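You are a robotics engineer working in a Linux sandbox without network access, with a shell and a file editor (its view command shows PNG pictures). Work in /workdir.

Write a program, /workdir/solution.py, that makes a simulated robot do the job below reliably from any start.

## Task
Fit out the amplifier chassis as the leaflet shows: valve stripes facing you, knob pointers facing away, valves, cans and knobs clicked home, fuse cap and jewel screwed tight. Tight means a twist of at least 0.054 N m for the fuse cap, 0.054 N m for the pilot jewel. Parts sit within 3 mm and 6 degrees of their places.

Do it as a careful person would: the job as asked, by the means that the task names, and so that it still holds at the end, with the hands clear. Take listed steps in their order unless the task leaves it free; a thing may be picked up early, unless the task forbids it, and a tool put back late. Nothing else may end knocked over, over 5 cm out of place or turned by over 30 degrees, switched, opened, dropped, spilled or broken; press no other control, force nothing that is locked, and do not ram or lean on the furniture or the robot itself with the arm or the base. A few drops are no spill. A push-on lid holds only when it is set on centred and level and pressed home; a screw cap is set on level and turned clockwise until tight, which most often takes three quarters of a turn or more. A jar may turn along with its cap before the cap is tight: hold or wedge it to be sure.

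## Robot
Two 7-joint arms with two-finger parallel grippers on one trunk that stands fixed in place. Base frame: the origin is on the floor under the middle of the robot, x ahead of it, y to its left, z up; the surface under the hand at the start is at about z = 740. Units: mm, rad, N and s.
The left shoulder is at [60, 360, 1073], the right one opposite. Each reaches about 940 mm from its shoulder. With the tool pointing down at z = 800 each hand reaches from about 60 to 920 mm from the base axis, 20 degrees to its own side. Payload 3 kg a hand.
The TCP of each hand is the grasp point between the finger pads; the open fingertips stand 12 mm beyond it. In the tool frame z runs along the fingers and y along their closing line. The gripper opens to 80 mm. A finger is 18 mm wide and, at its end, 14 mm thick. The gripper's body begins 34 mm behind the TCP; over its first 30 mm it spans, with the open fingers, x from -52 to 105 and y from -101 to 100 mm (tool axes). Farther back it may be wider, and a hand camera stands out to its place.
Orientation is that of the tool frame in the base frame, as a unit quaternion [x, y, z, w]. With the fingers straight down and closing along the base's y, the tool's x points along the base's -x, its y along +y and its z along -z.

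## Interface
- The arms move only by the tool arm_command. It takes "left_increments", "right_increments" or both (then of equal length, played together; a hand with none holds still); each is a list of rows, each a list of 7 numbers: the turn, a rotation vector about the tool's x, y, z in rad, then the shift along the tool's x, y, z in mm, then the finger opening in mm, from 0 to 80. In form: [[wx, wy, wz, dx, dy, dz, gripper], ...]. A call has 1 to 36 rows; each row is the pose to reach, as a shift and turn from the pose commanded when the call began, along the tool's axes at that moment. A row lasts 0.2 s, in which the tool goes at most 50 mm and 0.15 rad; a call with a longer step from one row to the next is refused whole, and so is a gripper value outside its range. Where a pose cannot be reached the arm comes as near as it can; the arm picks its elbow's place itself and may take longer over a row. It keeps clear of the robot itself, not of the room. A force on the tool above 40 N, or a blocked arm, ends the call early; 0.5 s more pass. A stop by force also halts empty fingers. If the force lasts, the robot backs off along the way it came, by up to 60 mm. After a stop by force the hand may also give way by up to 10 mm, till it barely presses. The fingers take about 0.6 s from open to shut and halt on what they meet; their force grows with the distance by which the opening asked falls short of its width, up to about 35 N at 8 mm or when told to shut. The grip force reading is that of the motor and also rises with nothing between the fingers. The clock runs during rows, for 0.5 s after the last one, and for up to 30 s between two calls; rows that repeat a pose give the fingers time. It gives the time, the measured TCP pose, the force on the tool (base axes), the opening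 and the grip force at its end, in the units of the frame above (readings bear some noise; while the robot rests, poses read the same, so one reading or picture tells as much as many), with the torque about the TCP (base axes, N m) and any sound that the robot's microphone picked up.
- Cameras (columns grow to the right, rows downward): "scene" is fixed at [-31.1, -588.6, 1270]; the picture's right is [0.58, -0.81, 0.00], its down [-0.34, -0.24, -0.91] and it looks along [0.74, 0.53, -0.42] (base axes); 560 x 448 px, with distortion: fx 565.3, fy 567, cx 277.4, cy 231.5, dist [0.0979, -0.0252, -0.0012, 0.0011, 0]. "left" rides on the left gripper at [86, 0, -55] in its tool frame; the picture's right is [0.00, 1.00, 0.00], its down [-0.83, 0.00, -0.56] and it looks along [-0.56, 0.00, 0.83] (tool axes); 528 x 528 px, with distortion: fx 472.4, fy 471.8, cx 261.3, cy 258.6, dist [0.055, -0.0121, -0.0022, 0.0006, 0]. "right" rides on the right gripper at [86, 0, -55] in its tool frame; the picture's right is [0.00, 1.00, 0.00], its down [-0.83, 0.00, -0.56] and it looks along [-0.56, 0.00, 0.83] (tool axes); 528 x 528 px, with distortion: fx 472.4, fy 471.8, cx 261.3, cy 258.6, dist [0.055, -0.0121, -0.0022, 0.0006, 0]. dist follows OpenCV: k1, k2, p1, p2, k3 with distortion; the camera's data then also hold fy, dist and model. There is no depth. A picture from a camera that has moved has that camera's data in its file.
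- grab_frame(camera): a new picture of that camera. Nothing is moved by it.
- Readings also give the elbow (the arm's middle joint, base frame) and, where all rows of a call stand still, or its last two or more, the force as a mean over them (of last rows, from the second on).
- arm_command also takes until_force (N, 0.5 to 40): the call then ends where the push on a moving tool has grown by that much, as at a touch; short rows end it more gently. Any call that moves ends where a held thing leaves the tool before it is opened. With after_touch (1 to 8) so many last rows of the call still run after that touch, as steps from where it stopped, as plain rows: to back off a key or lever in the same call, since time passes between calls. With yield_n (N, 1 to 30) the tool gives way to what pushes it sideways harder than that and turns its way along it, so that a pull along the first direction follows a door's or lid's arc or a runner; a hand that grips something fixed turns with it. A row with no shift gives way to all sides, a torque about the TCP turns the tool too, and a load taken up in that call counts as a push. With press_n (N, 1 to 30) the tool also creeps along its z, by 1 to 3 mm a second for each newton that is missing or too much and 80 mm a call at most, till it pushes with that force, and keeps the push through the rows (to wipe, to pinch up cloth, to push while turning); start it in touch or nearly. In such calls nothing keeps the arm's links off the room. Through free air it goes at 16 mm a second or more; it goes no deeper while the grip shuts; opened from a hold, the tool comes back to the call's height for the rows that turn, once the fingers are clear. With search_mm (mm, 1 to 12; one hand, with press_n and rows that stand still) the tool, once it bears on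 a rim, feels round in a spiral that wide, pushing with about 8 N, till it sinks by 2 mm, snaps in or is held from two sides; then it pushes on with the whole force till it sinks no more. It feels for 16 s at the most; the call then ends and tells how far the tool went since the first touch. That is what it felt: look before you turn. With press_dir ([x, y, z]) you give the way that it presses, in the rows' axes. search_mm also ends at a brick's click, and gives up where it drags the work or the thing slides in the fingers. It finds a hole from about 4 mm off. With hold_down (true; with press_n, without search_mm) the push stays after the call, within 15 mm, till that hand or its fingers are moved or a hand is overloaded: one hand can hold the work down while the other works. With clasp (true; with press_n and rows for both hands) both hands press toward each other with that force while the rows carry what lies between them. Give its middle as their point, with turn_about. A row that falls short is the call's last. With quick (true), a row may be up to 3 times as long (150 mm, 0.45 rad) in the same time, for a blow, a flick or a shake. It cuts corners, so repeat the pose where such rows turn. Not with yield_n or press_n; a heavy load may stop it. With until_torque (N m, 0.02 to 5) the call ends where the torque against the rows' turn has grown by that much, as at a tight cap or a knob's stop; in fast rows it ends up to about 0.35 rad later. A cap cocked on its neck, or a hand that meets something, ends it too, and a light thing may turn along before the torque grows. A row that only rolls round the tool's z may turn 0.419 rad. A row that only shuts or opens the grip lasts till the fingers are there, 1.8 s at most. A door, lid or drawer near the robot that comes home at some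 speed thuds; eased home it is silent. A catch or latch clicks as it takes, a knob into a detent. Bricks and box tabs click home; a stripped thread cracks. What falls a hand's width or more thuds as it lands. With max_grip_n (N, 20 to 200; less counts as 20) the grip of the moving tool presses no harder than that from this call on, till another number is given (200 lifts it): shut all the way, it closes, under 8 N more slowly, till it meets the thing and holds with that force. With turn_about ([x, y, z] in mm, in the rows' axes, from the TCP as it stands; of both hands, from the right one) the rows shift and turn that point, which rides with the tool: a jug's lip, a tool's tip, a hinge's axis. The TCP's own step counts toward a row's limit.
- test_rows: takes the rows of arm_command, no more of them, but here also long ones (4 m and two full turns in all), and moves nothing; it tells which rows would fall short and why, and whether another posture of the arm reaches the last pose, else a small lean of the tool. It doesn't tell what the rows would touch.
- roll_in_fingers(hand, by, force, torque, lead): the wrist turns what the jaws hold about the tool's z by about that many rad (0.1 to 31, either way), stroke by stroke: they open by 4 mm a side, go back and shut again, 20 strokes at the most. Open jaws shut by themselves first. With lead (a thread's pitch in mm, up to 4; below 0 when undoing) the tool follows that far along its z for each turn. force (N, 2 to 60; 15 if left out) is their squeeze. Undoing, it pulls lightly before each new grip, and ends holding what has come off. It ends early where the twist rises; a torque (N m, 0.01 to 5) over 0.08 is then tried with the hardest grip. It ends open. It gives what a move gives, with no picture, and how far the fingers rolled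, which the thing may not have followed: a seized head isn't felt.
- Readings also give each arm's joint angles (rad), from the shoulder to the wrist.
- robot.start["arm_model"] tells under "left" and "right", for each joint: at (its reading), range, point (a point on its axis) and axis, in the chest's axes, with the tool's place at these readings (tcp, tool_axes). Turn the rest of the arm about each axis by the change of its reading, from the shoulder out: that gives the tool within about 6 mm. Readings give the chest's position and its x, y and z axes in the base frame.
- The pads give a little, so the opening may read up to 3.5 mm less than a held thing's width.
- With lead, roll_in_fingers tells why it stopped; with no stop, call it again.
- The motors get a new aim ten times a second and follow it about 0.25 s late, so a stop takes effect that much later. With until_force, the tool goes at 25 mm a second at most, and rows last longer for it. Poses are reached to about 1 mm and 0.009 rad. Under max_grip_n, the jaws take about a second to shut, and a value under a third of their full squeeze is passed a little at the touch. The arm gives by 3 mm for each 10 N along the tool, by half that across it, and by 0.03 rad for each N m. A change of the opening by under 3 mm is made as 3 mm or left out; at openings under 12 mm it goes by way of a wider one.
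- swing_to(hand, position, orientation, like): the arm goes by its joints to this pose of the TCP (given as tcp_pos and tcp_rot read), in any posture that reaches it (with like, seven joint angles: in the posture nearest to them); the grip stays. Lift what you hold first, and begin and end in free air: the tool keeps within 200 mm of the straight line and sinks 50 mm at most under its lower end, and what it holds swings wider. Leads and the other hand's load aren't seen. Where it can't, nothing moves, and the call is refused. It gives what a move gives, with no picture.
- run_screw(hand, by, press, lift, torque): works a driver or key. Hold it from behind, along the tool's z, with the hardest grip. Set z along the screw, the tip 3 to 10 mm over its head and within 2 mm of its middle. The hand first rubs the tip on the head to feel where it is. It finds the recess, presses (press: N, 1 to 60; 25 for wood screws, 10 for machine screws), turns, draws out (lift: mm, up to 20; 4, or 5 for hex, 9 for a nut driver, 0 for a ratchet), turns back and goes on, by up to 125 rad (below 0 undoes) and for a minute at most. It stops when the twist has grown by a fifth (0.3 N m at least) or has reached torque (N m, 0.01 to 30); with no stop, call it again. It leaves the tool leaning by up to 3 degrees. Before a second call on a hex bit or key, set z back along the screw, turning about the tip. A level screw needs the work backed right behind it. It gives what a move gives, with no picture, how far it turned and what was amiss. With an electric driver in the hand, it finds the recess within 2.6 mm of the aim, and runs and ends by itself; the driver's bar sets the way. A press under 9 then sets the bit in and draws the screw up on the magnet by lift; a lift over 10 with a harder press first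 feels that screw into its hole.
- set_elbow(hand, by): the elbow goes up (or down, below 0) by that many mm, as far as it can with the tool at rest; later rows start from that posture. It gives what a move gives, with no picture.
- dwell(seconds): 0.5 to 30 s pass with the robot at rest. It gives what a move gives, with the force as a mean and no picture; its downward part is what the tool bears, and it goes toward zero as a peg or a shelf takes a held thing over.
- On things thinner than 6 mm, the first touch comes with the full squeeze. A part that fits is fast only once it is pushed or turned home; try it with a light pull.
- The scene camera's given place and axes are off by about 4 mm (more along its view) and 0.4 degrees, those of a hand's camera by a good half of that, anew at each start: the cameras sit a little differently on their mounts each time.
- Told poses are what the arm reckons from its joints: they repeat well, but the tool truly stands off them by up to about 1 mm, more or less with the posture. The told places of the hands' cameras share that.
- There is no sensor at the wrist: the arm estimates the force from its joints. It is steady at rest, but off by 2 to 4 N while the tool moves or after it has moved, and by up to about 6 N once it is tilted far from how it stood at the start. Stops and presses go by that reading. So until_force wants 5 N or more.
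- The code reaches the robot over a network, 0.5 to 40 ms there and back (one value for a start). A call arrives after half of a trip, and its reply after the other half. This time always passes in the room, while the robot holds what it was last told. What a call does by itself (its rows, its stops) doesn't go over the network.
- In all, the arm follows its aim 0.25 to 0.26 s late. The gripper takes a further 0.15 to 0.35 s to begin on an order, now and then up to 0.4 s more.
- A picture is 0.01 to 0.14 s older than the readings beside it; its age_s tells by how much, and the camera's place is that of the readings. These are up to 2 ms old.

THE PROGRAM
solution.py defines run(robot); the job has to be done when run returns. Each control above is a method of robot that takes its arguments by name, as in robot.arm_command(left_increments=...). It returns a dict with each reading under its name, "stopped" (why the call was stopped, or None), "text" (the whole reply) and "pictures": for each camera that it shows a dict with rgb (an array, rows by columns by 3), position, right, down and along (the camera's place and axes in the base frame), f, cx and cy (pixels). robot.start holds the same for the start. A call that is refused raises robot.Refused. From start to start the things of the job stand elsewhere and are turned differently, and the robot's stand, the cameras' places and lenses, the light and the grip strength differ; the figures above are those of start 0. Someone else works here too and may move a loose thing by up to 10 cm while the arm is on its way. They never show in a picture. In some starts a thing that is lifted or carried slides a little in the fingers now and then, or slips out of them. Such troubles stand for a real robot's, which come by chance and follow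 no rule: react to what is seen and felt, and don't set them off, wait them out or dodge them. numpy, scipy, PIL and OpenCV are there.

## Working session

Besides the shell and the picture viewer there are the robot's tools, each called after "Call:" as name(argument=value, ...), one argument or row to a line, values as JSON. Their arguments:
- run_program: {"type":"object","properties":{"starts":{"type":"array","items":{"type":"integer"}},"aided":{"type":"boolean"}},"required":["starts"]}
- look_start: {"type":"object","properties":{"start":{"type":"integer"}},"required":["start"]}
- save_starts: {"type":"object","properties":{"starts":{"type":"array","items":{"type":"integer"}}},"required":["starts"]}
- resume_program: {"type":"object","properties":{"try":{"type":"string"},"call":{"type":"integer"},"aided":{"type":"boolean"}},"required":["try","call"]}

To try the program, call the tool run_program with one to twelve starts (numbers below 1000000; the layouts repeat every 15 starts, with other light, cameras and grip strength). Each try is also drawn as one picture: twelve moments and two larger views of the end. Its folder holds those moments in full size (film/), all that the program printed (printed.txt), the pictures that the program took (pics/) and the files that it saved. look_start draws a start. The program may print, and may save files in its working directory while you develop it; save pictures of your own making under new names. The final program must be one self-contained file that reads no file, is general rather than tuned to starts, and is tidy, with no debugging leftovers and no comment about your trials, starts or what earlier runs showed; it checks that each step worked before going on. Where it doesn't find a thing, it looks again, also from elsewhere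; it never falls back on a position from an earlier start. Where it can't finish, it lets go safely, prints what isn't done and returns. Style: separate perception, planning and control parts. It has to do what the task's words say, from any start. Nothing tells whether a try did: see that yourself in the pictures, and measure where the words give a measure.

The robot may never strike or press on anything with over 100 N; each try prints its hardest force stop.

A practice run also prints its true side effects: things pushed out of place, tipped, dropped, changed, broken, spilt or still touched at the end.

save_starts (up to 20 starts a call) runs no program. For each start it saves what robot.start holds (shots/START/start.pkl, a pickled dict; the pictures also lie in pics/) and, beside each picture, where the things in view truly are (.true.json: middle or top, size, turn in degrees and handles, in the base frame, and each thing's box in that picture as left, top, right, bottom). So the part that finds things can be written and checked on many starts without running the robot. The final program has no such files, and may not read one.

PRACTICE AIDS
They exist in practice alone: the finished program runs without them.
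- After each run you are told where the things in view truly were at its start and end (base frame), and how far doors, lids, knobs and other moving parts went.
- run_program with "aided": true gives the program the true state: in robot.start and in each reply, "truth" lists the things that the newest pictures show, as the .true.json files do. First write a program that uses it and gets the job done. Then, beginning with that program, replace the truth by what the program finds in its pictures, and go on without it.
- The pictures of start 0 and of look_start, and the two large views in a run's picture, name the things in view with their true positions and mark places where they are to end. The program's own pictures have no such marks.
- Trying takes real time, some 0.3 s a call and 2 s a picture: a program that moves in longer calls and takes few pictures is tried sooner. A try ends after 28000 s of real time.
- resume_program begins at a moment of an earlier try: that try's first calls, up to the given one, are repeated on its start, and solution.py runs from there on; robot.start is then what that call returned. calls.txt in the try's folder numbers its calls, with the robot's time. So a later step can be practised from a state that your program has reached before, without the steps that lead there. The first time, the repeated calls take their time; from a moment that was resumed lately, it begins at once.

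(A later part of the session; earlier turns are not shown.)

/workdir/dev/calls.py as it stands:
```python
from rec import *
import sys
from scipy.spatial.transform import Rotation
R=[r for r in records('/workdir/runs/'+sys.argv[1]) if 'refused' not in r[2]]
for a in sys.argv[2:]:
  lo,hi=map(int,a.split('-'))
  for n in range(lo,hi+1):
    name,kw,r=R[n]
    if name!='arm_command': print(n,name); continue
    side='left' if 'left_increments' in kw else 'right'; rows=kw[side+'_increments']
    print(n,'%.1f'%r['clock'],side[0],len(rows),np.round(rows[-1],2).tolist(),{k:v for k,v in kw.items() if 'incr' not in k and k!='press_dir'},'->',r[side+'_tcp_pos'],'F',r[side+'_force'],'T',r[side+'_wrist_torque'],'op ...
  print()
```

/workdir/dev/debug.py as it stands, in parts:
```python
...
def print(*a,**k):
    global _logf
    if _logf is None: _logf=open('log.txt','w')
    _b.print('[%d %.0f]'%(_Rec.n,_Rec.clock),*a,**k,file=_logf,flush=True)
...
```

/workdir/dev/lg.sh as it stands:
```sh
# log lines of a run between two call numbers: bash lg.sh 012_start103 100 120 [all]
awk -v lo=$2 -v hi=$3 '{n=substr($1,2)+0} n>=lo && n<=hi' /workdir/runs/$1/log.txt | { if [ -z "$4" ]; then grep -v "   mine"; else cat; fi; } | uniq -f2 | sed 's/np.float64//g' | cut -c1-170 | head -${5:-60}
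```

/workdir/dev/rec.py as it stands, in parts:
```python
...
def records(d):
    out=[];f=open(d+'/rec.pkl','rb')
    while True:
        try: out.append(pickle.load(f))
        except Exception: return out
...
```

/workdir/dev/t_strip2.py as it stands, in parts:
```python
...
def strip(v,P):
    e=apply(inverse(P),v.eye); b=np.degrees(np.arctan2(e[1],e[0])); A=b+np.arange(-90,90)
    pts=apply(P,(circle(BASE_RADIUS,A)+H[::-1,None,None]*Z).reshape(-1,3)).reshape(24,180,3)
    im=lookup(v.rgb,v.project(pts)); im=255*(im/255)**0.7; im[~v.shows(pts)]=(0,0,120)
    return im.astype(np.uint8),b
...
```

```bash
cd /workdir/dev; python3 - <<'E'
import glob,re
for f in sorted(glob.glob('/workdir/runs/01[3-9]*/log.txt')):
    kind='';last=''
    for l in open(f):
        if '=====' in l: kind=l.split('=====')[1][:12]
        if 'PICK' in l: last=l.strip()
        if 'DRAG' in l: print(f.split('/')[3],kind,last[:80],'|',re.sub(r'array|\s+',' ',l.split('DRAG')[1])[:80])
E
sed -n 95,246p src/40_planning.py
```

```text
014_start112  preamp valv [386 742] PICK None |  ('left',  ([ 77.7, 229. , -9.9]),  ([121.4, 223.9, -9.9])) 
014_start112  preamp valv [397 780] PICK None |  ('left',  ([101.7, 222.3, -9.6]),  ([121.6, 219.8, -9.6])) 
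014_start112  pointer kno [897 1632] PICK None |  ('right',  ([ 128.2, -387.3, -30.5]),  ([ 135.2, -412.4, -30.5])) 
014_start114  pointer kno [1007 1796] PICK None |  ('right',  ([-189.4, -313.6, -30.8]),  ([-178.8, -346.4, -30.8])) 
014_start115  power valve [312 728] PICK None |  ('left',  ([-33.5, 213.8, -8.1]),  ([-94.5, 220.2, -8.1])) 
014_start116  rectifier v [286 534] PICK None |  ('left',  ([-129.8, 167.7, -7.9]),  ([-128.1, 187.7, -7.9])) 
014_start119  preamp valv [409 792] PICK None |  None 
014_start119  preamp valv [413 808] PICK None |  None 
014_start119  preamp valv [417 823] PICK None |  None 
014_start119  preamp valv [421 838] PICK None |  None 
014_start119  preamp valv [425 853] PICK None |  None 
014_start119  preamp valv [429 870] PICK None |  None 
014_start119  preamp valv [433 885] PICK None |  None 
014_start119  preamp valv [437 900] PICK None |  None 
014_start119  preamp valv [441 915] PICK None |  None 
014_start119  preamp valv [445 930] PICK None |  None 
014_start119  preamp valv [449 946] PICK None |  None 
014_start119  preamp valv [453 960] PICK None |  None 
014_start119  preamp valv [457 976] PICK None |  None 
014_start119  preamp valv [461 991] PICK None |  None 
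014_start119  preamp valv [465 1007] PICK None |  None 
014_start119  preamp valv [469 1024] PICK None |  None 
014_start119  preamp valv [473 1040] PICK None |  None 
014_start119  preamp valv [477 1056] PICK None |  None 
014_start119  preamp valv [481 1072] PICK None |  None 
014_start119  preamp valv [485 1088] PICK None |  None 
014_start119  preamp valv [489 1104] PICK None |  None 
014_start119  preamp valv [493 1119] PICK None |  None 
014_start119  preamp valv [497 1135] PICK None |  None 
014_start119  preamp valv [501 1151] PICK None |  None 
014_start119  preamp valv [505 1167] PICK None |  None 
014_start119  preamp valv [509 1182] PICK None |  None 
014_start119  preamp valv [513 1199] PICK None |  None 
014_start119  preamp valv [517 1215] PICK None |  None 
014_start119  preamp valv [521 1230] PICK None |  None 
014_start119  preamp valv [525 1245] PICK None |  None 
014_start119  preamp valv [529 1260] PICK None |  None 
014_start119  preamp valv [533 1274] PICK None |  None 
014_start119  preamp valv [537 1288] PICK None |  None 
014_start119  preamp valv [541 1302] PICK None |  None 
014_start119  preamp valv [545 1316] PICK None |  None 
014_start119  preamp valv [549 1332] PICK None |  None 
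014_start120  preamp valv [353 658] PICK None |  ('left',  ([187. , 244.8, -10.5]),  ([178.7, 270.5, -10.5])) 
014_start120  preamp valv [364 698] PICK None |  ('left',  ([183. , 253.2, -9.9]),  ([188. , 287.2, -9.9])) 
016_start0  mains fuse  [202 400] PICK None |  None 
016_start0  mains fuse  [206 413] PICK None |  None 
016_start0  mains fuse  [210 433] PICK None |  None 
016_start0  mains fuse  [214 445] PICK None |  None 
016_start0  mains fuse  [218 462] PICK None |  None 
016_start0  mains fuse  [222 481] PICK None |  None 
016_start1  mains fuse  [180 370] PICK None |  ('right',  ([ 26.3, -267.1, -35. ]),  ([ 23.6, -277.3, -35. ])) 
016_start1  mains fuse  [191 402] PICK None |  ('right',  ([ 28. , -264.5, -35. ]),  ([ 26.8, -285.1, -35. ])) 
016_start1  mains fuse  [202 432] PICK None |  ('right',  ([ 39.1, -267.6, -34.6]),  ([ 18.6, -293.1, -34.6])) 
016_start10  mains fuse  [189 365] PICK None |  None 
016_start10  mains fuse  [193 375] PICK None |  None 
016_start14  pointer kno [120 226] PICK None |  ('right',  ([ 164.9, -352.4, -20.8]),  ([ 169.5, -341.3, -20.8])) 
016_start14  pointer kno [131 248] PICK None |  ('right',  ([ -95. , -362.2, -20.8]),  ([ -89.8, -351.4, -20.8])) 
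016_start14  pointer kno [142 270] PICK None |  ('right',  ([ 23.2, -282.9, -20.8]),  ([ 27. , -271.5, -20.8])) 
016_start14  pointer kno [154 292] PICK None |  ('right',  ([ 169.5, -344.5, -20.8]),  ([ 174.9, -333.8, -20.8])) 
016_start14  pointer kno [191 367] PICK None |  ('left',  ([-188.4, -363.2, -28.3]),  ([-186.6, -387.1, -28.3])) 
016_start14  pointer kno [207 411] PICK None |  ('right',  ([ 23.4, -281.5, -20.8]),  ([ 15.7, -290.6, -20.8])) 
016_start14  pointer kno [219 435] PICK None |  ('right',  ([ 173.9, -337. , -20.8]),  ([ 182.8, -345. , -20.8])) 
016_start14  pointer kno [230 459] PICK None |  ('left',  ([-195.1, -384.8, -31.2]),  ([-186.2, -376.8, -31.2])) 
016_start14  pointer kno [246 502] PICK None |  ('right',  ([ 17.7, -287.9, -20.8]),  ([ 8.4, -295.5, -20.8])) 
016_start14  pointer kno [258 526] PICK None |  ('right',  ([ 176.5, -338.5, -20.8]),  ([ 172.2, -349.7, -20.8])) 
016_start14  pointer kno [270 549] PICK None |  ('left',  ([-191.8, -377.3, -31. ]),  ([-181. , -396.1, -31. ])) 
016_start14  pointer kno [285 592] PICK None |  ('right',  ([ -94.1, -353.9, -20.8]),  ([ -98.3, -342.7, -20.8])) 
016_start14  pointer kno [314 651] PICK None |  ('left',  ([-180.2, -386.7, -31.2]),  ([-189.5, -394.6, -31.2])) 
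016_start14  pointer kno [330 695] PICK None |  ('right',  ([ 174.5, -344.8, -20.9]),  ([ 185.8, -348.8, -20.9])) 
016_start14  pointer kno [341 721] PICK None |  ('right',  ([ 11.7, -293.8, -20.8]),  ([ 7.3, -282.7, -20.8])) 
016_start14  pointer kno [352 750] PICK None |  ('right',  ([ -95.4, -348.5, -20.8]),  ([ -92.4, -336.9, -20.8])) 
016_start14  pointer kno [363 773] PICK None |  ('left',  ([-165.3, -389.1, -31.3]),  ([-187.1, -379.1, -31.3])) 
016_start14  pointer kno [379 821] PICK None |  ('right',  ([ 181.3, -347.3, -20.8]),  ([ 181.9, -335.3, -20.8])) 
016_start14  pointer kno [390 845] PICK None |  ('right',  ([ 8.9, -287.3, -20.8]),  ([ 7.9, -299.3, -20.8])) 
016_start14  pointer kno [401 873] PICK None |  ('right',  ([ -94.5, -342.8, -20.8]),  ([ -86.5, -333.8, -20.8])) 
016_start14  pointer kno [412 902] PICK None |  ('right',  ([ 181.8, -340.3, -20.8]),  ([ 192.3, -346.2, -20.8])) 
016_start2  mains fuse  [136 268] PICK None |  ('right',  ([ 64.8, -247.2, -35. ]),  ([ 56.6, -272.4, -35. ])) 
016_start4  mains fuse  [175 339] PICK None |  None 
016_start4  mains fuse  [179 350] PICK None |  None 
016_start4  mains fuse  [183 362] PICK None |  ('right',  ([ 11.7, -222.4, -35.1]),  ([ -9.8, -238.7, -35.1])) 
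016_start4  mains fuse  [195 399] PICK None |  ('right',  ([ 3.1, -237.5, -35. ]),  ([ -12.7, -268. , -35. ])) 
016_start4  mains fuse  [206 429] PICK None |  None 
016_start4  mains fuse  [210 441] PICK None |  None 
016_start4  pointer kno [296 604] PICK None |  ('right',  ([ 56. , -410.8, -31.5]),  ([ 30.2, -402.6, -31.5])) 
016_start4  pointer kno [307 638] PICK None |  ('right',  ([-141.2, -242.6, -20.8]),  ([-146. , -231.6, -20.8])) 
016_start4  pointer kno [318 668] PICK None |  ('right',  ([ -23.5, -281.1, -20.9]),  ([ -34.5, -286. , -20.9])) 
016_start4  pointer kno [329 691] PICK None |  ('right',  ([ 49.5, -416.4, -30.6]),  ([ 25.3, -404.4, -30.6])) 
016_start4  pointer kno [340 722] PICK None |  ('right',  ([-142.6, -238.1, -20.8]),  ([-151.1, -229.7, -20.8])) 
016_start4  pointer kno [351 753] PICK None |  ('right',  ([ -29.8, -348.3, -20.8]),  ([ -34.2, -359.5, -20.8])) 
016_start4  pointer kno [380 831] PICK None |  ('right',  ([ 45.6, -407.5, -30.5]),  ([ 20.2, -402.2, -30.5])) 
016_start4  pointer kno [391 869] PICK None |  ('right',  ([ -29.4, -283.3, -20.9]),  ([ -29.3, -271.3, -20.9])) 
016_start5  mains fuse  [138 283] PICK None |  None 
016_start5  mains fuse  [142 299] PICK None |  None 
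016_start5  mains fuse  [146 313] PICK None |  None 
016_start5  mains fuse  [150 325] PICK None |  None 
016_start5  mains fuse  [154 340] PICK None |  None 
016_start5  mains fuse  [158 354] PICK None |  None 
016_start5  mains fuse  [162 364] PICK None |  None 
016_start5  mains fuse  [166 376] PICK None |  None 
016_start5  mains fuse  [170 387] PICK None |  None 
016_start5  mains fuse  [174 399] PICK None |  None 
016_start5  mains fuse  [178 408] PICK None |  None 
016_start5  mains fuse  [182 420] PICK None |  None 
016_start5  mains fuse  [186 429] PICK None |  None 
016_start5  mains fuse  [190 444] PICK None |  None 
016_start5  mains fuse  [194 456] PICK None |  None 
016_start5  mains fuse  [198 470] PICK None |  None 
016_start5  mains fuse  [202 483] PICK None |  None 
016_start5  mains fuse  [206 492] PICK None |  None 
016_start5  mains fuse  [210 505] PICK None |  None 
016_start5  mains fuse  [214 518] PICK None |  None 
016_start5  mains fuse  [218 529] PICK None |  None 
016_start5  mains fuse  [222 537] PICK None |  None 
016_start5  mains fuse  [226 549] PICK None |  None 
016_start5  mains fuse  [230 561] PICK None |  None 
016_start5  mains fuse  [234 574] PICK None |  None 
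016_start5  mains fuse  [238 586] PICK None |  None 
016_start5  mains fuse  [242 595] PICK None |  None 
016_start5  mains fuse  [246 609] PICK None |  None 
016_start5  mains fuse  [250 620] PICK None |  None 
016_start5  mains fuse  [254 634] PICK None |  None 
016_start5  mains fuse  [258 653] PICK None |  None 
016_start5  mains fuse  [262 669] PICK None |  None 
016_start5  mains fuse  [266 686] PICK None |  None 
016_start5  mains fuse  [270 704] PICK None |  None 
016_start5  mains fuse  [274 721] PICK None |  None 
016_start6  mains fuse  [160 331] PICK None |  None 
016_start6  mains fuse  [164 349] PICK None |  None 
016_start7  mains fuse  [136 270] PICK None |  None 
016_start7  mains fuse  [140 291] PICK None |  None 
016_start7  mains fuse  [144 311] PICK None |  None 
016_start7  mains fuse  [148 329] PICK None |  None 
016_start7  mains fuse  [152 347] PICK None |  None 
016_start7  mains fuse  [156 366] PICK None |  None 
016_start7  mains fuse  [160 385] PICK None |  None 
016_start7  mains fuse  [164 404] PICK None |  None 
016_start7  mains fuse  [168 427] PICK None |  None 
016_start7  mains fuse  [172 446] PICK None |  None 
016_start7  mains fuse  [176 466] PICK None |  None 
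016_start7  mains fuse  [180 485] PICK None |  None 
016_start7  mains fuse  [184 503] PICK None |  None 
016_start7  mains fuse  [188 520] PICK None |  None 
016_start7  mains fuse  [192 533] PICK None |  None 
016_start7  mains fuse  [196 550] PICK None |  None 
016_start7  mains fuse  [200 567] PICK None |  None 
016_start7  mains fuse  [204 580] PICK None |  None 
016_start7  mains fuse  [208 601] PICK None |  None 
016_start7  mains fuse  [212 625] PICK None |  None 
016_start7  mains fuse  [216 648] PICK None |  None 
016_start7  mains fuse  [220 672] PICK None |  None 
016_start7  mains fuse  [224 697] PICK None |  None 
016_start7  mains fuse  [228 722] PICK None |  None 
016_start7  mains fuse  [232 744] PICK None |  None 
016_start7  mains fuse  [258 826] PICK None |  None 
016_start7  mains fuse  [262 854] PICK None |  None 
016_start7  mains fuse  [266 875] PICK None |  None 
016_start7  mains fuse  [270 895] PICK None |  None 
016_start7  mains fuse  [274 923] PICK None |  None 
016_start9  mains fuse  [189 389] PICK None |  None 
016_start9  mains fuse  [193 411] PICK None |  None 
017_start125  pointer kno [1051 2172] PICK None |  ('left',  ([-142.6, -399.5, -30.7]),  ([-177.3, -394.9, -30.7])) 
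017_start126  power valve [175 353] PICK None |  ('left',  ([-16.5, 217.8, -8.9]),  ([-96.5, 217.3, -8.9])) 
017_start126  pilot jewel [603 1154] PICK None |  ('right',  ([ 90.3, -420.7, -33.5]),  ([ 59. , -427.1, -33.5])) 
017_start127  preamp valv [535 1024] PICK None |  ('left',  ([ 76.1, 232.6, -9.9]),  ([ 99.7, 215.9, -9.9])) 
017_start127  preamp valv [547 1054] PICK None |  ('left',  ([ 98.6, 224.4, -10. ]),  ([118.4, 221.5, -10. ])) 
017_start127  preamp valv [558 1085] PICK None |  ('left',  ([113. , 218.6, -10.1]),  ([125. , 229. , -10.1])) 
017_start127  pointer kno [1002 1889] PICK None |  ('right',  ([ 134.6, -385.3, -30.6]),  ([ 148.9, -416.6, -30.6])) 
017_start130  power valve [220 442] PICK None |  ('left',  ([-33.8, 213.9, -8.1]),  ([-94.8, 220.2, -8.1])) 
017_start130  power valve [234 486] PICK None |  ('left',  ([-64. , 214.5, -8.1]),  ([-95.6, 209.7, -8.1])) 
017_start130  power valve [249 541] PICK None |  ('left',  ([-72.7, 212.3, -8.2]),  ([-104.6, 210.1, -8.2])) 
017_start131  rectifier v [260 497] PICK None |  ('left',  ([-132.4, 168.2, -8.1]),  ([-120.3, 186.5, -8.1])) 
017_start131  rectifier v [271 536] PICK ('right', 's18 p-90 r9', np.float64(41.8), 'cost 12.3 effort 1.1' |  ('left',  ([-124.6, 175.9, -7.9]),  ([-123.4, 187.9, -7.9])) 
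019_start134  pointer kno [954 1638] PICK None |  ('right',  ([-180.9, -372.8, -31.3]),  ([-178.7, -392.7, -31.3])) 
019_start135  preamp valv [347 622] PICK None |  ('left',  ([185.9, 245.7, -10.2]),  ([177.7, 271.5, -10.2])) 
019_start135  preamp valv [358 667] PICK None |  ('left',  ([183.3, 256.3, -9.5]),  ([189.3, 290.2, -9.5])) 
019_start141  power valve [214 393] PICK None |  ('left',  ([-15.9, 218.2, -9.1]),  ([-95.9, 216.1, -9.1])) 
019_start141  power valve [229 439] PICK ('right', 's95 p75 r142', np.float64(41.8), 'cost 13.0 effort 2.1 |  ('left',  ([-67.8, 210.9, -8.1]),  ([-99.8, 210.4, -8.1])) 
019_start141  pilot jewel [681 1284] PICK None |  ('right',  ([ 89.5, -417.7, -33.3]),  ([ 134.4, -419.2, -33.3])) 
019_start141  pilot jewel [771 1460] PICK None |  ('right',  ([ 109. , -429.6, -26.5]),  ([ 142.9, -423.4, -26.5])) 
def hand_points(opening):
    return np.r_[HAND_POINTS, finger_points(round(opening))]


def travel_paths(chain, start, joints, goal, goal_joints):
    """Ways from start to goal, the shortest first, each as closely spaced poses."""
    direct = max(abs(goal_joints - joints).max() / 0.08, gap(start, goal)[0] / 15, 1)
    fractions = np.linspace(0, 1, int(np.ceil(direct)) + 1)
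    swung = chain.forward(joints + fractions[:, None] * (goal_joints - joints))[0]
    swung = swung @ blend(inverse(swung[0]) @ start, inverse(swung[-1]) @ goal, fractions)
    straight = frame(swung[:, :3, :3], origin(blend(start, goal, fractions)))
    yield from (straight, swung)
    top = max(origin(start)[2], origin(goal)[2])
    for rise, back in ((0, 0), (40, 0), (90, 0), (40, 70), (150, 0), (100, 120), (40, -80), (220, 60), (120, -100)):
        for middle in (straight, swung):
            raised = shift(-back, 0, np.maximum(top + rise - origin(middle)[:, 2], 0)) @ middle
            up = blend(start, raised[0], np.linspace(0, 1, int(gap(start, raised[0])[0] / 15) + 2)[:-1])
            down = blend(raised[-1], goal, np.linspace(0, 1, int(gap(goal, raised[-1])[0] / 15) + 2)[1:])
            yield np.r_[up, raised, down]


def paced(path, speed, turn_speed):
    """The poses of a path after its first, respaced to one for each row of a command (speeds are per row)."""
    distances, angles = gap(path[:-1], path[1:])
    clock = np.r_[0, np.cumsum(np.maximum(np.maximum(distances / speed, angles / turn_speed), 1e-6))]
    ticks = np.linspace(0, clock[-1], int(np.ceil(clock[-1])) + 1)[1:]
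    index = np.clip(np.searchsorted(clock, ticks) - 1, 0, len(path) - 2)
    return blend(path[index], path[index + 1], (ticks - clock[index]) / np.diff(clock)[index])


def plan_looks(arm, target, distance, tilt, azimuth, roll, obstacles):
    """Tool poses whose camera looks at a target, about as wished, and what each falls short of the wish.

    The camera leans from the vertical towards the azimuth; its roll is free if None."""
    farther, steeper, aside, rolled = grid((1, 1.25, 1.6), (0, -12, -25, 10), (0, -25, 25, -55, 55), np.arange(-180, 180, 45))
    lean = turn(Z, azimuth + aside) @ turn(Y, tilt + steeper) @ turn(Z, (roll or 0) + rolled - azimuth - aside)
    cameras = shift(*target) @ lean @ shift(z=distance * farther) @ frame_along(-Z, Y, np.zeros(3))
    cost = 4 * (farther - 1) + abs(steeper) / 12 + abs(aside) / 25 + (roll is not None) * abs(rolled) / 30
    screens = [solid for solid in obstacles if isinstance(solid, Solid) and solid.distance(np.array([target]))[0] > 0]
    for point in target + circle(10, np.array([0, 120, 240])):
        cost += 2 * np.any([solid.blocks(point, origin(cameras)) for solid in screens], 0)
    tools = cameras @ inverse(arm.mount)
    clear = clearance(tools, moving_points(arm), obstacles, 25) > 20
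    return tools[clear], cost[clear]


def grasp_poses(stations, pitches, rolls):
    """Tool poses in a part's frame, the pads closing across its axis at the given heights.

    At pitch 0 the fingers come from the top, at 90 from the side with the camera towards the
    bottom.  At roll 0 the camera (or the whole hand, when pitched) is on the side of the mark."""
    return shift(z=stations) @ turn(Z, rolls) @ turn(Y, pitches) @ FLIP @ shift(z=-PAD_MIDDLE)


def hand_solids(tool, opening):
    return [solid.at(tool) for solid in HAND_BODY + fingers(opening)]


def link_solids(chain, joints):
    """The forearm and the upper arm."""
    shoulder, elbow, wrist = chain.forward(joints[None])[1][0, [1, 3, 5]]
    return [Solid(frame_along(elbow - end, X, (end + elbow) / 2), (radius, radius, length(elbow - end) / 2 + 55), True)
            for end, radius in ((wrist, LINK_RADIUS), (shoulder, UPPER_ARM_RADIUS))]


def arm_solids(arm):
    """What an arm takes up as it stands, with the part that it holds."""
    load = arm.part.solids(arm.pose @ arm.part.grip) if arm.part else []
    return hand_solids(arm.pose, arm.opening) + link_solids(arm.chain, arm.joints) + load


def moving_points(arm):
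    """Points of a hand and of the part that it holds, in the tool frame."""
    if arm.part is None:
        return hand_points(arm.jaws)
    return np.r_[hand_points(arm.part.kind.width), apply(arm.part.grip, arm.part.kind.points)]


def postures(arm, goals, obstacles, *onward):
    """Joint angles for tool poses, and their cost, which is higher near poses that have failed before.

    It is infinite if a link would touch, or if the goal or the onward poses that go with it are out of reach."""
    joints, reached = arm.chain.solve(goals, arm.joints)
    if not reached.all():
        second, found = arm.chain.solve(goals[~reached], arm.chain.home)
        joints[~reached], reached[~reached] = second, found
    for poses in onward:
        reached &= arm.chain.solve(poses, joints, 6, rewind=False)[1]
    reached &= cloud_clearance(arm.chain.links(joints), obstacles, LINK_RADIUS + 20) > LINK_RADIUS + 5
    cost = arm.chain.strain(joints) + 0.25 * abs(joints - arm.joints).max(1)
    for failed in arm.failed:
        distances, angles = gap(failed, goals)
        cost += 4 * np.exp(-(distances / 70) ** 2 - (angles / 20) ** 2)
    return joints, np.where(reached, cost, np.inf)


def plan_travel(arm, goal, goal_joints, obstacles):
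    """A path to the goal that keeps clear of the obstacles, and the room along it; or None.

    If possible it keeps well clear, and keeps a load over the table."""
    points, narrow = moving_points(arm), None
    ends = clearance(np.array([arm.pose, goal]), points, obstacles)[:, None] - 1.5
    for path in travel_paths(arm.chain, arm.pose, arm.joints, goal, goal_joints) if ends[1] > -2.5 else ():
        room, from_ends = clearance(path, points, obstacles), np.array([gap(end, path)[0] for end in (arm.pose, goal)])
        wide, passable = (np.all(room > np.minimum(most, (ends + slope * from_ends).min(0))) for most, slope in ((12, 0.15), (5, 0.02)))
        if arm.part:
            inwards = apply(path @ arm.part.grip, arm.part.kind.middle)[:, 0]
            wide &= inwards.min() > min(inwards[0], inwards[-1], TABLE_EDGE + 80) - 15
        if not (wide or passable and not narrow):
            continue
        joints = arm.chain.follow(path, arm.joints)
        if joints is None or abs(joints[-1] - goal_joints)[4:].max() > 1.7 or abs(joints[-1, Chain.SWIVEL]) > max(1.3, abs(joints[0, Chain.SWIVEL])):
            continue
        links, aloof = cloud_clearance(arm.chain.links(joints), obstacles, LINK_RADIUS + 1), arm.chain.aloofness(joints)
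        if links.min() > min(LINK_RADIUS - 5, links[0] - 3) and aloof.min() > min(Chain.ALOOF - 30, aloof[0] - 10):
            if wide:
                return path, room
            narrow = path, room
    return narrow


def meeting_poses(holder, guest, visit):
    """Poses for a part at which its holder and the visiting hand both point inwards and down."""
    ways = {holder.side: axis(inverse(holder.part.grip)), guest.side: axis(visit)}
    across = unit(ways["right"] - ways["left"])
    opposed = angle_between(ways["right"], ways["left"]) > 150
    upright = frame_along(across, X if opposed else ways["right"] + ways["left"], np.zeros(3))
    level = frame_along(Y, -Z, np.zeros(3)) @ inverse(upright)
    pitches = np.arange(0, 360, 60) if opposed else (0, 30, 60)
    x, y, z, yaw, lean, pitch = grid([-110], [-40], (110, 160, 230), (-25, 0, 25), (-25, 0, 25), pitches)
    y = y + 0.5 * origin(holder.base)[1] + 40
    middle = (origin(visit) * Z + origin(inverse(holder.part.grip)) * Z) / 2
    poses = shift(x, y, z) @ turn(Z, yaw) @ turn(X, lean) @ turn(Y, -pitch) @ level @ shift(*-middle)
    return poses, z / 100 + (abs(yaw) + abs(lean)) / 100


def plan_meetings(holder, guest, visit, standoff, opening, obstacles):
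    """Tool poses for both hands, the best pair first, from which the guest can visit the held part."""
    poses, cost = meeting_poses(holder, guest, visit)
    poses = np.r_[poses, [holder.pose @ holder.part.grip]]
    cost = np.r_[cost, origin(poses[-1])[2] / 100 - 1.5]
    holds, visits = poses @ inverse(holder.part.grip), poses @ visit
    hold_joints, hold_cost = postures(holder, holds, obstacles, holds @ shift(z=-standoff))
    visit_joints, visit_cost = postures(guest, visits, obstacles, visits @ shift(z=-standoff))
    cost = cost + hold_cost + 1.2 * visit_cost
    for i in np.argsort(cost)[:np.isfinite(cost).sum()]:
        links = guest.chain.links(visit_joints[i:i + 1])
        if (clearance(holds[i] @ shift(z=[0, -standoff]), moving_points(holder), obstacles).min() > 15
                and clearance(visits[i] @ shift(z=[0, -standoff]), hand_points(opening), obstacles).min() > 15
                and cloud_clearance(links, link_solids(holder.chain, hold_joints[i]), 200)[0] > LINK_RADIUS + 15):
            yield holds[i], visits[i] @ shift(z=-standoff)
```

```bash
cd /workdir/dev; bash lg.sh 019_start139 705 745 | cut -c1-170; python3 calls.py 019_start139 730-742 | cut -c1-230;  bash lg.sh 019_start139 305 330 | cut -c1-170
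```

```text
[706 1259] stroke from 120 tight False freest 10 [-0.8 -0.3 -0.1] ['heard: snap']
[710 1267] stroke from 180 tight False freest 10 [-0.1  0.2  1.4] ['heard: snap']
[714 1274] stroke from 240 tight False freest 10 [-0.  -1.5  0.3] ['heard: snap']
[718 1282] stroke from 300 tight False freest 10 [-0.9 -0.5  0.2] ['heard: snap']
[722 1290] stroke from 360 tight False freest 10 [-1.4  0.2 -0.1] ['heard: snap']
[726 1297] stroke from 420 tight False freest 10 [-1.   1.3  0.3] ['heard: snap']
[730 1305] stroke from 480 tight False freest 10 [-1.8  0.2  1.8] ['heard: snap']
[734 1312] stroke from 540 tight False freest 10 [-2.3  0.8 -0.8] ['heard: snap']
[738 1320] stroke from 600 tight False freest 10 [-0.7 -1.3  1. ] ['heard: snap']
[739 1321]    >> arm_command ['stopped in row 6 (right hand): the force on the tool passed its limit at 40 N (the readings are from after the stop); the commanded pose is
[742 1324] SEATED fuse cap at (-10, -150) agree 0.57 off [ 0.  -0.2 -0.1] tilt 0.2 yaw -0.0
[742 1324] The fuse cap at (-10, -150) could not be felt to be tight.
[742 1324] ===== pointer knob at (-72, 155)
730 1304.6 r 1 [0.0, 0.0, 0.0, 0.0, 0.0, 0.0, 28.3] {} -> [595.5, -115.0, 841.8] F [-1.8, 0.3, 1.8] T [0.02, -0.34, -0.02] op 28.5  
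731 1306.9 r 8 [0.09, -0.0, -1.04, -1.79, -0.73, -0.0, 28.3] {} -> [597.3, -113.9, 839.0] F [-12.3, -4.7, 2.3] T [0.16, -0.62, -0.22] op 26.5  
732 1308.3 r 1 [0.0, 0.0, 0.0, 0.0, 0.0, 0.0, 0.0] {} -> [597.2, -113.2, 839.1] F [-10.6, -5.1, 2.1] T [0.19, -0.37, -0.04] op 20.3  
733 1310.4 r 8 [-0.09, 0.01, 1.04, 1.15, 0.57, -2.22, 0.0] {'max_grip_n': 26} -> [597.2, -113.3, 838.8] F [-9.4, 0.3, -6.4] T [0.02, -0.29, 0.0] op 20.3  
734 1312.2 r 1 [0.0, 0.0, 0.0, 0.0, 0.0, 0.0, 28.3] {} -> [597.2, -113.2, 838.8] F [-2.3, 0.9, -0.8] T [0.02, -0.33, 0.02] op 28.1  
735 1314.4 r 8 [0.09, -0.01, -1.04, 0.9, -0.87, -2.53, 28.3] {} -> [600.3, -113.2, 845.7] F [-2.5, -0.9, 2.0] T [0.2, -0.34, -0.06] op 28.1  
736 1315.7 r 1 [0.0, 0.0, 0.0, 0.0, 0.0, 0.0, 0.0] {} -> [597.7, -114.0, 844.9] F [-8.7, -1.7, 3.3] T [0.12, -0.08, -0.09] op 20.3  
737 1317.8 r 8 [-0.09, 0.0, 1.04, -0.23, 0.91, 3.74, 0.0] {'max_grip_n': 26} -> [596.8, -113.7, 844.1] F [-11.5, -3.5, 10.3] T [0.21, 0.01, 0.08] op 20.3  
738 1319.7 r 1 [0.0, 0.0, 0.0, 0.0, 0.0, 0.0, 28.3] {} -> [596.8, -113.7, 844.1] F [-0.7, -1.3, 1.0] T [0.21, -0.13, 0.07] op 28.1  
739 1321.3 r 8 [0.09, 0.0, -1.04, -0.18, -0.78, 2.94, 28.3] {} -> [597.6, -116.1, 842.7] F [-4.8, 0.9, 2.3] T [0.03, -0.25, 0.14] op 27.7 stopped in row 6 (right h 
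740 1322.0 r 1 [0.0, 0.0, 0.0, 0.0, 0.0, 0.0, 28.3] {} -> [597.6, -116.1, 842.8] F [-5.2, 0.8, 2.9] T [0.0, -0.32, 0.13] op 27.7  
741 1323.7 r 6 [0.0, 0.0, 0.0, 3.65, -1.32, -49.85, 28.3] {} -> [598.5, -116.2, 892.1] F [-0.2, -0.2, 0.2] T [0.05, -0.27, 0.03] op 28.1  
742 grab_frame

[305 556] elbow right rise 11 off [0.04, 0.0, -0.03, -0.0, -0.02, 0.0, 0.02] moved [0.14, 0.16]
[306 557] elbow left rise 9 off [-0.47, -0.05, 0.37, -0.01, 0.22, 0.03, -0.21] moved [0.17, 0.0]
[308 564] elbow left rise 44 off [-0.08, 0.0, 0.08, -0.0, -0.02, 0.02, 0.01] moved [0.88, 0.2]
[311 568] PICK ('left', 's14 p-135 r-115', (41.8), 'cost 8.5 effort 1.1')
[314 576] track agree 0.46 colour 0.49 moved [-0.4 -0.5  0.4]
[318 580] descent short 0.7
[319 582] take left rectifier valve opening 31.6
[320 586]    >> arm_command ['stopped in row 12 (left hand): the force on the tool passed its limit at 48 N (the readings are from after the stop); the commanded pose is 
[321 586] grip left 1 agree 0.42 moved [0.3 2.  2.1] 5.6 deg s13 p-130 r-116
[321 586] visits ['s71 p0 r0', 's71 p0 r-12', 's71 p0 r12']
[326 598] grip left 2 agree 0.45 moved [-0.6  2.  -1. ] 6.4 deg s14 p-134 r-116
```

```bash
cd /workdir/dev; python3 calls.py 019_start139 693-729 | cut -c1-200 | awk 'NR%2==1'; python3 - <<'E'
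from rv import *
np.set_printoptions(precision=2,suppress=True,linewidth=200)
k=0
for name,kw,d in records('/workdir/runs/019_start139')[1:]:
    if 'refused' in d: continue
    k+=1
    if 690<=k<=741 and k%2 and 'right_joint angles' in d: print(k,name[:7],np.array(d['right_joint angles']),np.array(d['right_elbow']).round())
print(records('/workdir/runs/019_start139')[0][2]['arm_model']['right'])
E
sed -n 1,94p src/40_planning.py
```

```text
693 1237.2 r 1 [0.01, -0.0, -0.0, -0.2, 0.12, 0.54, 0.0] {} -> [597.2, -113.7, 865.7] F [-2.1, -0.6, 1.7] T [0.16, -0.39, 0.09] op 19.9  
695 1240.3 r 9 [-0.0, 0.0, -0.0, -2.54, 0.24, 26.84, 0.0] {'until_force': 7} -> [597.3, -114.3, 843.9] F [-2.8, -2.3, 2.1] T [0.09, -0.05, 0.07] op 19.9 stopped in row 9 (right h 
697 1243.6 r 8 [-0.09, 0.0, 1.04, -0.15, 0.43, 0.24, 0.0] {'max_grip_n': 26} -> [596.2, -113.8, 843.8] F [-5.8, -3.2, 2.6] T [0.24, -0.16, 0.03] op 19.9  
699 1247.2 r 8 [0.08, -0.01, -1.04, 0.25, -1.0, 0.08, 28.3] {} -> [597.6, -113.6, 844.2] F [-1.4, -0.8, 0.4] T [0.07, -0.31, -0.11] op 28.9  
701 1250.8 r 9 [-0.09, 0.0, 1.05, 0.27, 0.33, 0.52, 0.0] {'max_grip_n': 26} -> [596.4, -113.7, 843.7] F [-4.8, 2.1, 0.9] T [0.02, -0.42, 0.07] op 20.3  
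703 1254.3 r 9 [0.09, -0.01, -1.05, -0.29, 0.15, 0.18, 28.3] {} -> [597.0, -113.9, 843.1] F [-1.1, 0.0, 1.8] T [0.04, -0.08, 0.04] op 28.5  
705 1257.8 r 9 [-0.09, 0.0, 1.05, 0.2, 0.31, 0.07, 0.0] {'max_grip_n': 26} -> [596.2, -113.9, 843.1] F [-2.8, 0.6, 1.0] T [0.18, -0.17, 0.01] op 19.9  
707 1261.6 r 9 [0.09, -0.0, -1.05, -0.26, 0.15, -0.17, 28.3] {} -> [596.8, -113.6, 843.0] F [-1.2, -1.3, 1.1] T [0.19, -0.28, 0.0] op 28.9  
709 1265.2 r 9 [-0.09, 0.0, 1.05, 0.32, 0.33, -0.08, 0.0] {'max_grip_n': 26} -> [596.6, -113.7, 842.6] F [-2.7, 1.2, 1.3] T [0.01, -0.42, -0.05] op 19.9  
711 1268.8 r 8 [0.08, -0.01, -1.04, -0.09, -0.35, 0.09, 28.3] {} -> [597.6, -114.7, 843.2] F [0.7, -1.0, 0.4] T [0.0, -0.02, -0.03] op 28.1  
713 1272.5 r 9 [-0.08, 0.01, 1.04, -0.46, 0.36, 0.52, 0.0] {'max_grip_n': 26} -> [595.9, -114.2, 843.2] F [-3.1, -4.1, 1.5] T [0.17, -0.1, -0.05] op 20.3  
715 1276.7 r 9 [0.09, -0.0, -1.05, -0.99, -1.03, 0.47, 28.3] {} -> [597.7, -113.9, 842.3] F [-3.5, -0.4, 1.6] T [0.02, -0.4, -0.04] op 28.1  
717 1280.2 r 9 [-0.09, 0.0, 1.05, 0.18, 0.41, 0.11, 0.0] {'max_grip_n': 26} -> [596.5, -113.8, 842.4] F [-5.5, -1.1, 2.7] T [0.12, -0.09, 0.06] op 19.9  
719 1284.1 r 9 [0.09, -0.01, -1.05, -0.23, -0.91, -0.12, 28.3] {} -> [597.6, -115.7, 842.4] F [-5.4, -1.8, 1.6] T [0.05, -0.5, -0.06] op 28.1  
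721 1287.6 r 9 [-0.09, 0.01, 1.04, -1.38, 0.36, 0.43, 0.0] {'max_grip_n': 26} -> [595.6, -114.7, 842.4] F [-11.8, -5.0, 6.2] T [0.0, -0.26, 0.0] op 19.9  
723 1292.0 r 8 [0.09, -0.01, -1.04, -1.59, -0.81, 0.11, 28.3] {} -> [598.7, -114.1, 842.7] F [-7.6, -2.7, 4.4] T [0.03, -0.44, -0.2] op 26.9  
725 1295.5 r 8 [-0.09, 0.0, 1.04, 0.36, 0.36, 0.53, 0.0] {'max_grip_n': 26} -> [596.6, -113.6, 842.0] F [-11.3, -0.2, 5.9] T [-0.11, -0.25, 0.0] op 20.3  
727 1299.3 r 8 [0.09, -0.0, -1.04, -0.03, -0.99, 0.1, 28.3] {} -> [598.7, -116.2, 842.2] F [-9.7, -7.3, 5.4] T [0.33, -0.44, -0.25] op 26.5  
729 1302.6 r 8 [-0.09, -0.0, 1.04, -1.95, 0.64, 0.28, 0.0] {'max_grip_n': 26} -> [595.5, -115.0, 841.8] F [-15.3, -5.7, 8.0] T [0.0, -0.4, -0.02] op 19.9  
693 arm_com [ 0.49  0.43 -0.05  2.06 -0.1   0.67 -1.28] [ 243. -267. 1327.]
695 arm_com [ 0.49  0.47 -0.05  2.06 -0.1   0.63 -1.27] [ 253. -262. 1317.]
697 arm_com [ 0.61  0.5  -0.18  2.    0.08  0.73 -0.37] [ 250. -244. 1312.]
699 arm_com [ 0.48  0.47 -0.04  2.05 -0.11  0.63 -1.27] [ 253. -262. 1317.]
701 arm_com [ 0.61  0.5  -0.18  2.    0.08  0.73 -0.36] [ 250. -245. 1312.]
703 arm_com [ 0.48  0.47 -0.04  2.06 -0.11  0.63 -1.27] [ 254. -263. 1317.]
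705 arm_com [ 0.6   0.5  -0.17  2.    0.09  0.72 -0.37] [ 251. -246. 1312.]
707 arm_com [ 0.48  0.47 -0.04  2.06 -0.11  0.63 -1.27] [ 254. -263. 1317.]
709 arm_com [ 0.6   0.5  -0.17  2.    0.08  0.73 -0.37] [ 251. -245. 1312.]
711 arm_com [ 0.46  0.47 -0.02  2.05 -0.11  0.64 -1.27] [ 255. -265. 1317.]
713 arm_com [ 0.62  0.5  -0.19  2.01  0.1   0.72 -0.38] [ 249. -243. 1312.]
715 arm_com [ 0.47  0.47 -0.03  2.06 -0.13  0.62 -1.26] [ 255. -264. 1317.]
717 arm_com [ 0.62  0.5  -0.18  2.    0.09  0.73 -0.37] [ 251. -243. 1311.]
719 arm_com [ 0.46  0.47 -0.02  2.06 -0.13  0.62 -1.25] [ 255. -266. 1317.]
721 arm_com [ 0.61  0.5  -0.18  2.    0.09  0.73 -0.38] [ 251. -244. 1312.]
723 arm_com [ 0.46  0.47 -0.02  2.06 -0.13  0.62 -1.24] [ 255. -265. 1317.]
725 arm_com [ 0.61  0.5  -0.17  2.    0.09  0.72 -0.38] [ 251. -245. 1311.]
727 arm_com [ 0.45  0.47 -0.01  2.06 -0.14  0.62 -1.24] [ 256. -266. 1317.]
729 arm_com [ 0.61  0.5  -0.17  2.01  0.09  0.72 -0.38] [ 251. -245. 1312.]
731 arm_com [ 0.45  0.48 -0.01  2.06 -0.14  0.61 -1.24] [ 257. -266. 1316.]
733 arm_com [ 0.61  0.51 -0.17  2.    0.09  0.73 -0.38] [ 253. -244. 1309.]
735 arm_com [ 0.45  0.47 -0.01  2.05 -0.14  0.62 -1.25] [ 255. -267. 1318.]
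737 arm_com [ 0.6   0.5  -0.17  2.    0.09  0.72 -0.38] [ 251. -246. 1312.]
739 arm_com [ 0.54  0.48 -0.11  2.04 -0.04  0.65 -0.76] [ 251. -255. 1316.]
741 arm_com [ 0.54  0.38 -0.1   2.04 -0.04  0.76 -0.76] [ 231. -268. 1335.]
{'at': [0.09844, -0.00227, 0.07575, 1.92667, 0.00035, 1.21684, 0.17349], 'range': [[-2.86234, 2.86234], [-1.72788, 1.72788], [-2.86234, 2.86234], [0.10472, 3.03687], [-2.86234, 2.86234], [-0.57596, 3.12414], [-3.64774, 2.07694]], 'point': [[60.0, -360.0, 0.0], [60.0, -360.0, 0.0], [59.3, -360.1, 316.0], [140.5, -345.8, 316.2], [523.5, -278.4, 260.6], [523.5, -278.4, 260.6], [610.2, -263.1, 153.7]], 'axis': [[0.0, 0.0, 1.0], [-0.0983, 0.9952, 0.0], [-0.0023, -0.0002, 1.0], [-0.1734, 0.9849, -0.0002], [0.924, 0.1626, -0.3462], [-0.1733, 0.9849, 0.0001], [0.0004, 0.0002, -1.0]], 'slides': [False, False, False, False, False, False, False], 'tcp': [610.2, -263.1, 53.7], 'tool_axes': [[-1.0, -0.0006, -0.0004], [-0.0006, 1.0, 0.0002], [0.0004, 0.0002, -1.0]]}

# =============================================================================
# Planning: the arms
# =============================================================================

class Chain:
    """Kinematics of one arm.  Poses are planned for the posture in which the elbow is highest."""

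    MARGIN = np.array([0.15, 0.10, 0.15, 0.05, 0.15, 0.15, 0.10])
    STRAIGHT_ELBOW = 0.7
    SWIVEL = 2          # the joint that is at zero when the elbow is highest
    ALOOF = 280.0       # how far the wrist stays from the column of the other arm

    def __init__(self, model, chest):
        self.home, self.range = np.array(model["at"], float), np.array(model["range"], float).T
        self.low, self.high = self.range + [self.MARGIN, -self.MARGIN]
        self.low[3] = self.STRAIGHT_ELBOW
        self.points = apply(chest, np.array(model["point"], float))
        self.other_column = apply(chest, np.array(model["point"][0], float) * [1, -1, 1])
        self.axes = unit(np.array(model["axis"], float) @ chest[:3, :3].T)
        self.twists = np.zeros((7, 4, 4))
        self.twists[:, :3, :3], self.twists[:, :3, 3] = np.cross(np.eye(3), self.axes[:, None]), np.cross(self.points, self.axes)
        self.tool = chest @ frame(rotation(rotation_vector(np.array(model["tool_axes"], float).T)), model["tcp"])

    def forward(self, joints):
        """Tool poses, and a point on and the direction of each joint axis, for rows of joint angles."""
        angles = (joints - self.home)[..., None, None]
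        carried = np.eye(4) + np.sin(angles) * self.twists + (1 - np.cos(angles)) * (self.twists @ self.twists)
        for i in range(1, 7):
            carried[:, i] = carried[:, i - 1] @ carried[:, i]
        points, axes = (np.einsum("njik,jk->nji", carried[..., :3, :3], vectors) for vectors in (self.points, self.axes))
        return carried[:, 6] @ self.tool, points + origin(carried), axes

    def step(self, joints, goals, free):
        """The least move of the free joints towards tool poses, and how far off those are (rad, or 300 mm)."""
        tools, points, axes = self.forward(joints)
        error = np.c_[(origin(goals) - origin(tools)) / 300, rotation_vector(goals @ inverse(tools))]
        jacobian = np.concatenate([np.cross(axes, origin(tools)[:, None] - points) / 300, axes], 2) * free[..., None]
        normal = np.einsum("nji,njk->nik", jacobian, jacobian) + 1e-3 * np.eye(6)
        move = (jacobian @ np.linalg.solve(normal, error[..., None]))[..., 0]
        return move / np.maximum(abs(move).max(1, keepdims=True) / 0.5, 1), length(error)

    def solve(self, goals, seed, steps=18, rewind=True):
        """Joint angles for tool poses, and which of them are in reach.

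        With rewind the wrist may be unwound by a whole turn to stay in its range."""
        free = np.arange(7) != self.SWIVEL
        joints = np.broadcast_to(seed * free, (len(goals), 7)).copy()
        for _ in range(steps):
            move, error = self.step(joints, goals, free)
            joints += move
            joints[:, :6] = np.clip(joints[:, :6], self.low[:6], self.high[:6])
        if rewind:
            middle = (self.low[6] + self.high[6]) / 2
            joints[:, 6] = middle + np.radians(wrap(np.degrees(joints[:, 6] - middle)))
        in_range = (joints[:, 6] > self.low[6]) & (joints[:, 6] < self.high[6])
        return joints, (error < 0.003) & in_range & (self.aloofness(joints) > self.ALOOF)

    def aloofness(self, joints):
        return length((self.forward(joints)[1][:, 5] - self.other_column)[:, :2])

    def follow(self, path, joints):
        """The joint angles along a path as the arm takes them, moving no more than it must; None if it cannot."""
        along, (low, high) = [joints[None]], self.range + [[0.03], [-0.03]]
        for pose in path[1:, None]:
            joints = along[-1]
            for _ in range(3):
                move, error = self.step(joints, pose, np.ones(7))
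                free = (joints + move > low) & (joints + move < high)
                joints = np.clip(joints + (move if free.all() else self.step(joints, pose, free)[0]), low, high)
            if error > 0.03 or joints[0, 3] < min(self.STRAIGHT_ELBOW - 0.12, along[0][0, 3] - 0.02):
                return None
            along.append(joints)
        return np.concatenate(along)

    def strain(self, joints):
        """A cost that grows as joints come near their limits."""
        return np.sum(((2 * joints - self.low - self.high) / (self.high - self.low)) ** 8, -1)

    def links(self, joints):
        """Centres of spheres of LINK_RADIUS that cover the arm from the wrist to the elbow."""
        points = self.forward(joints)[1]
        fractions = np.linspace(0, 1, 6)[:, None]
        return points[:, None, 5] + fractions * (points[:, None, 3] - points[:, None, 5])


LINK_RADIUS, UPPER_ARM_RADIUS = 68.0, 105.0


@cache
def finger_points(opening):
    return bunched(np.concatenate([solid.surface(5 if solid.half[0] < 9.5 else 9) for solid in fingers(opening)]))
```

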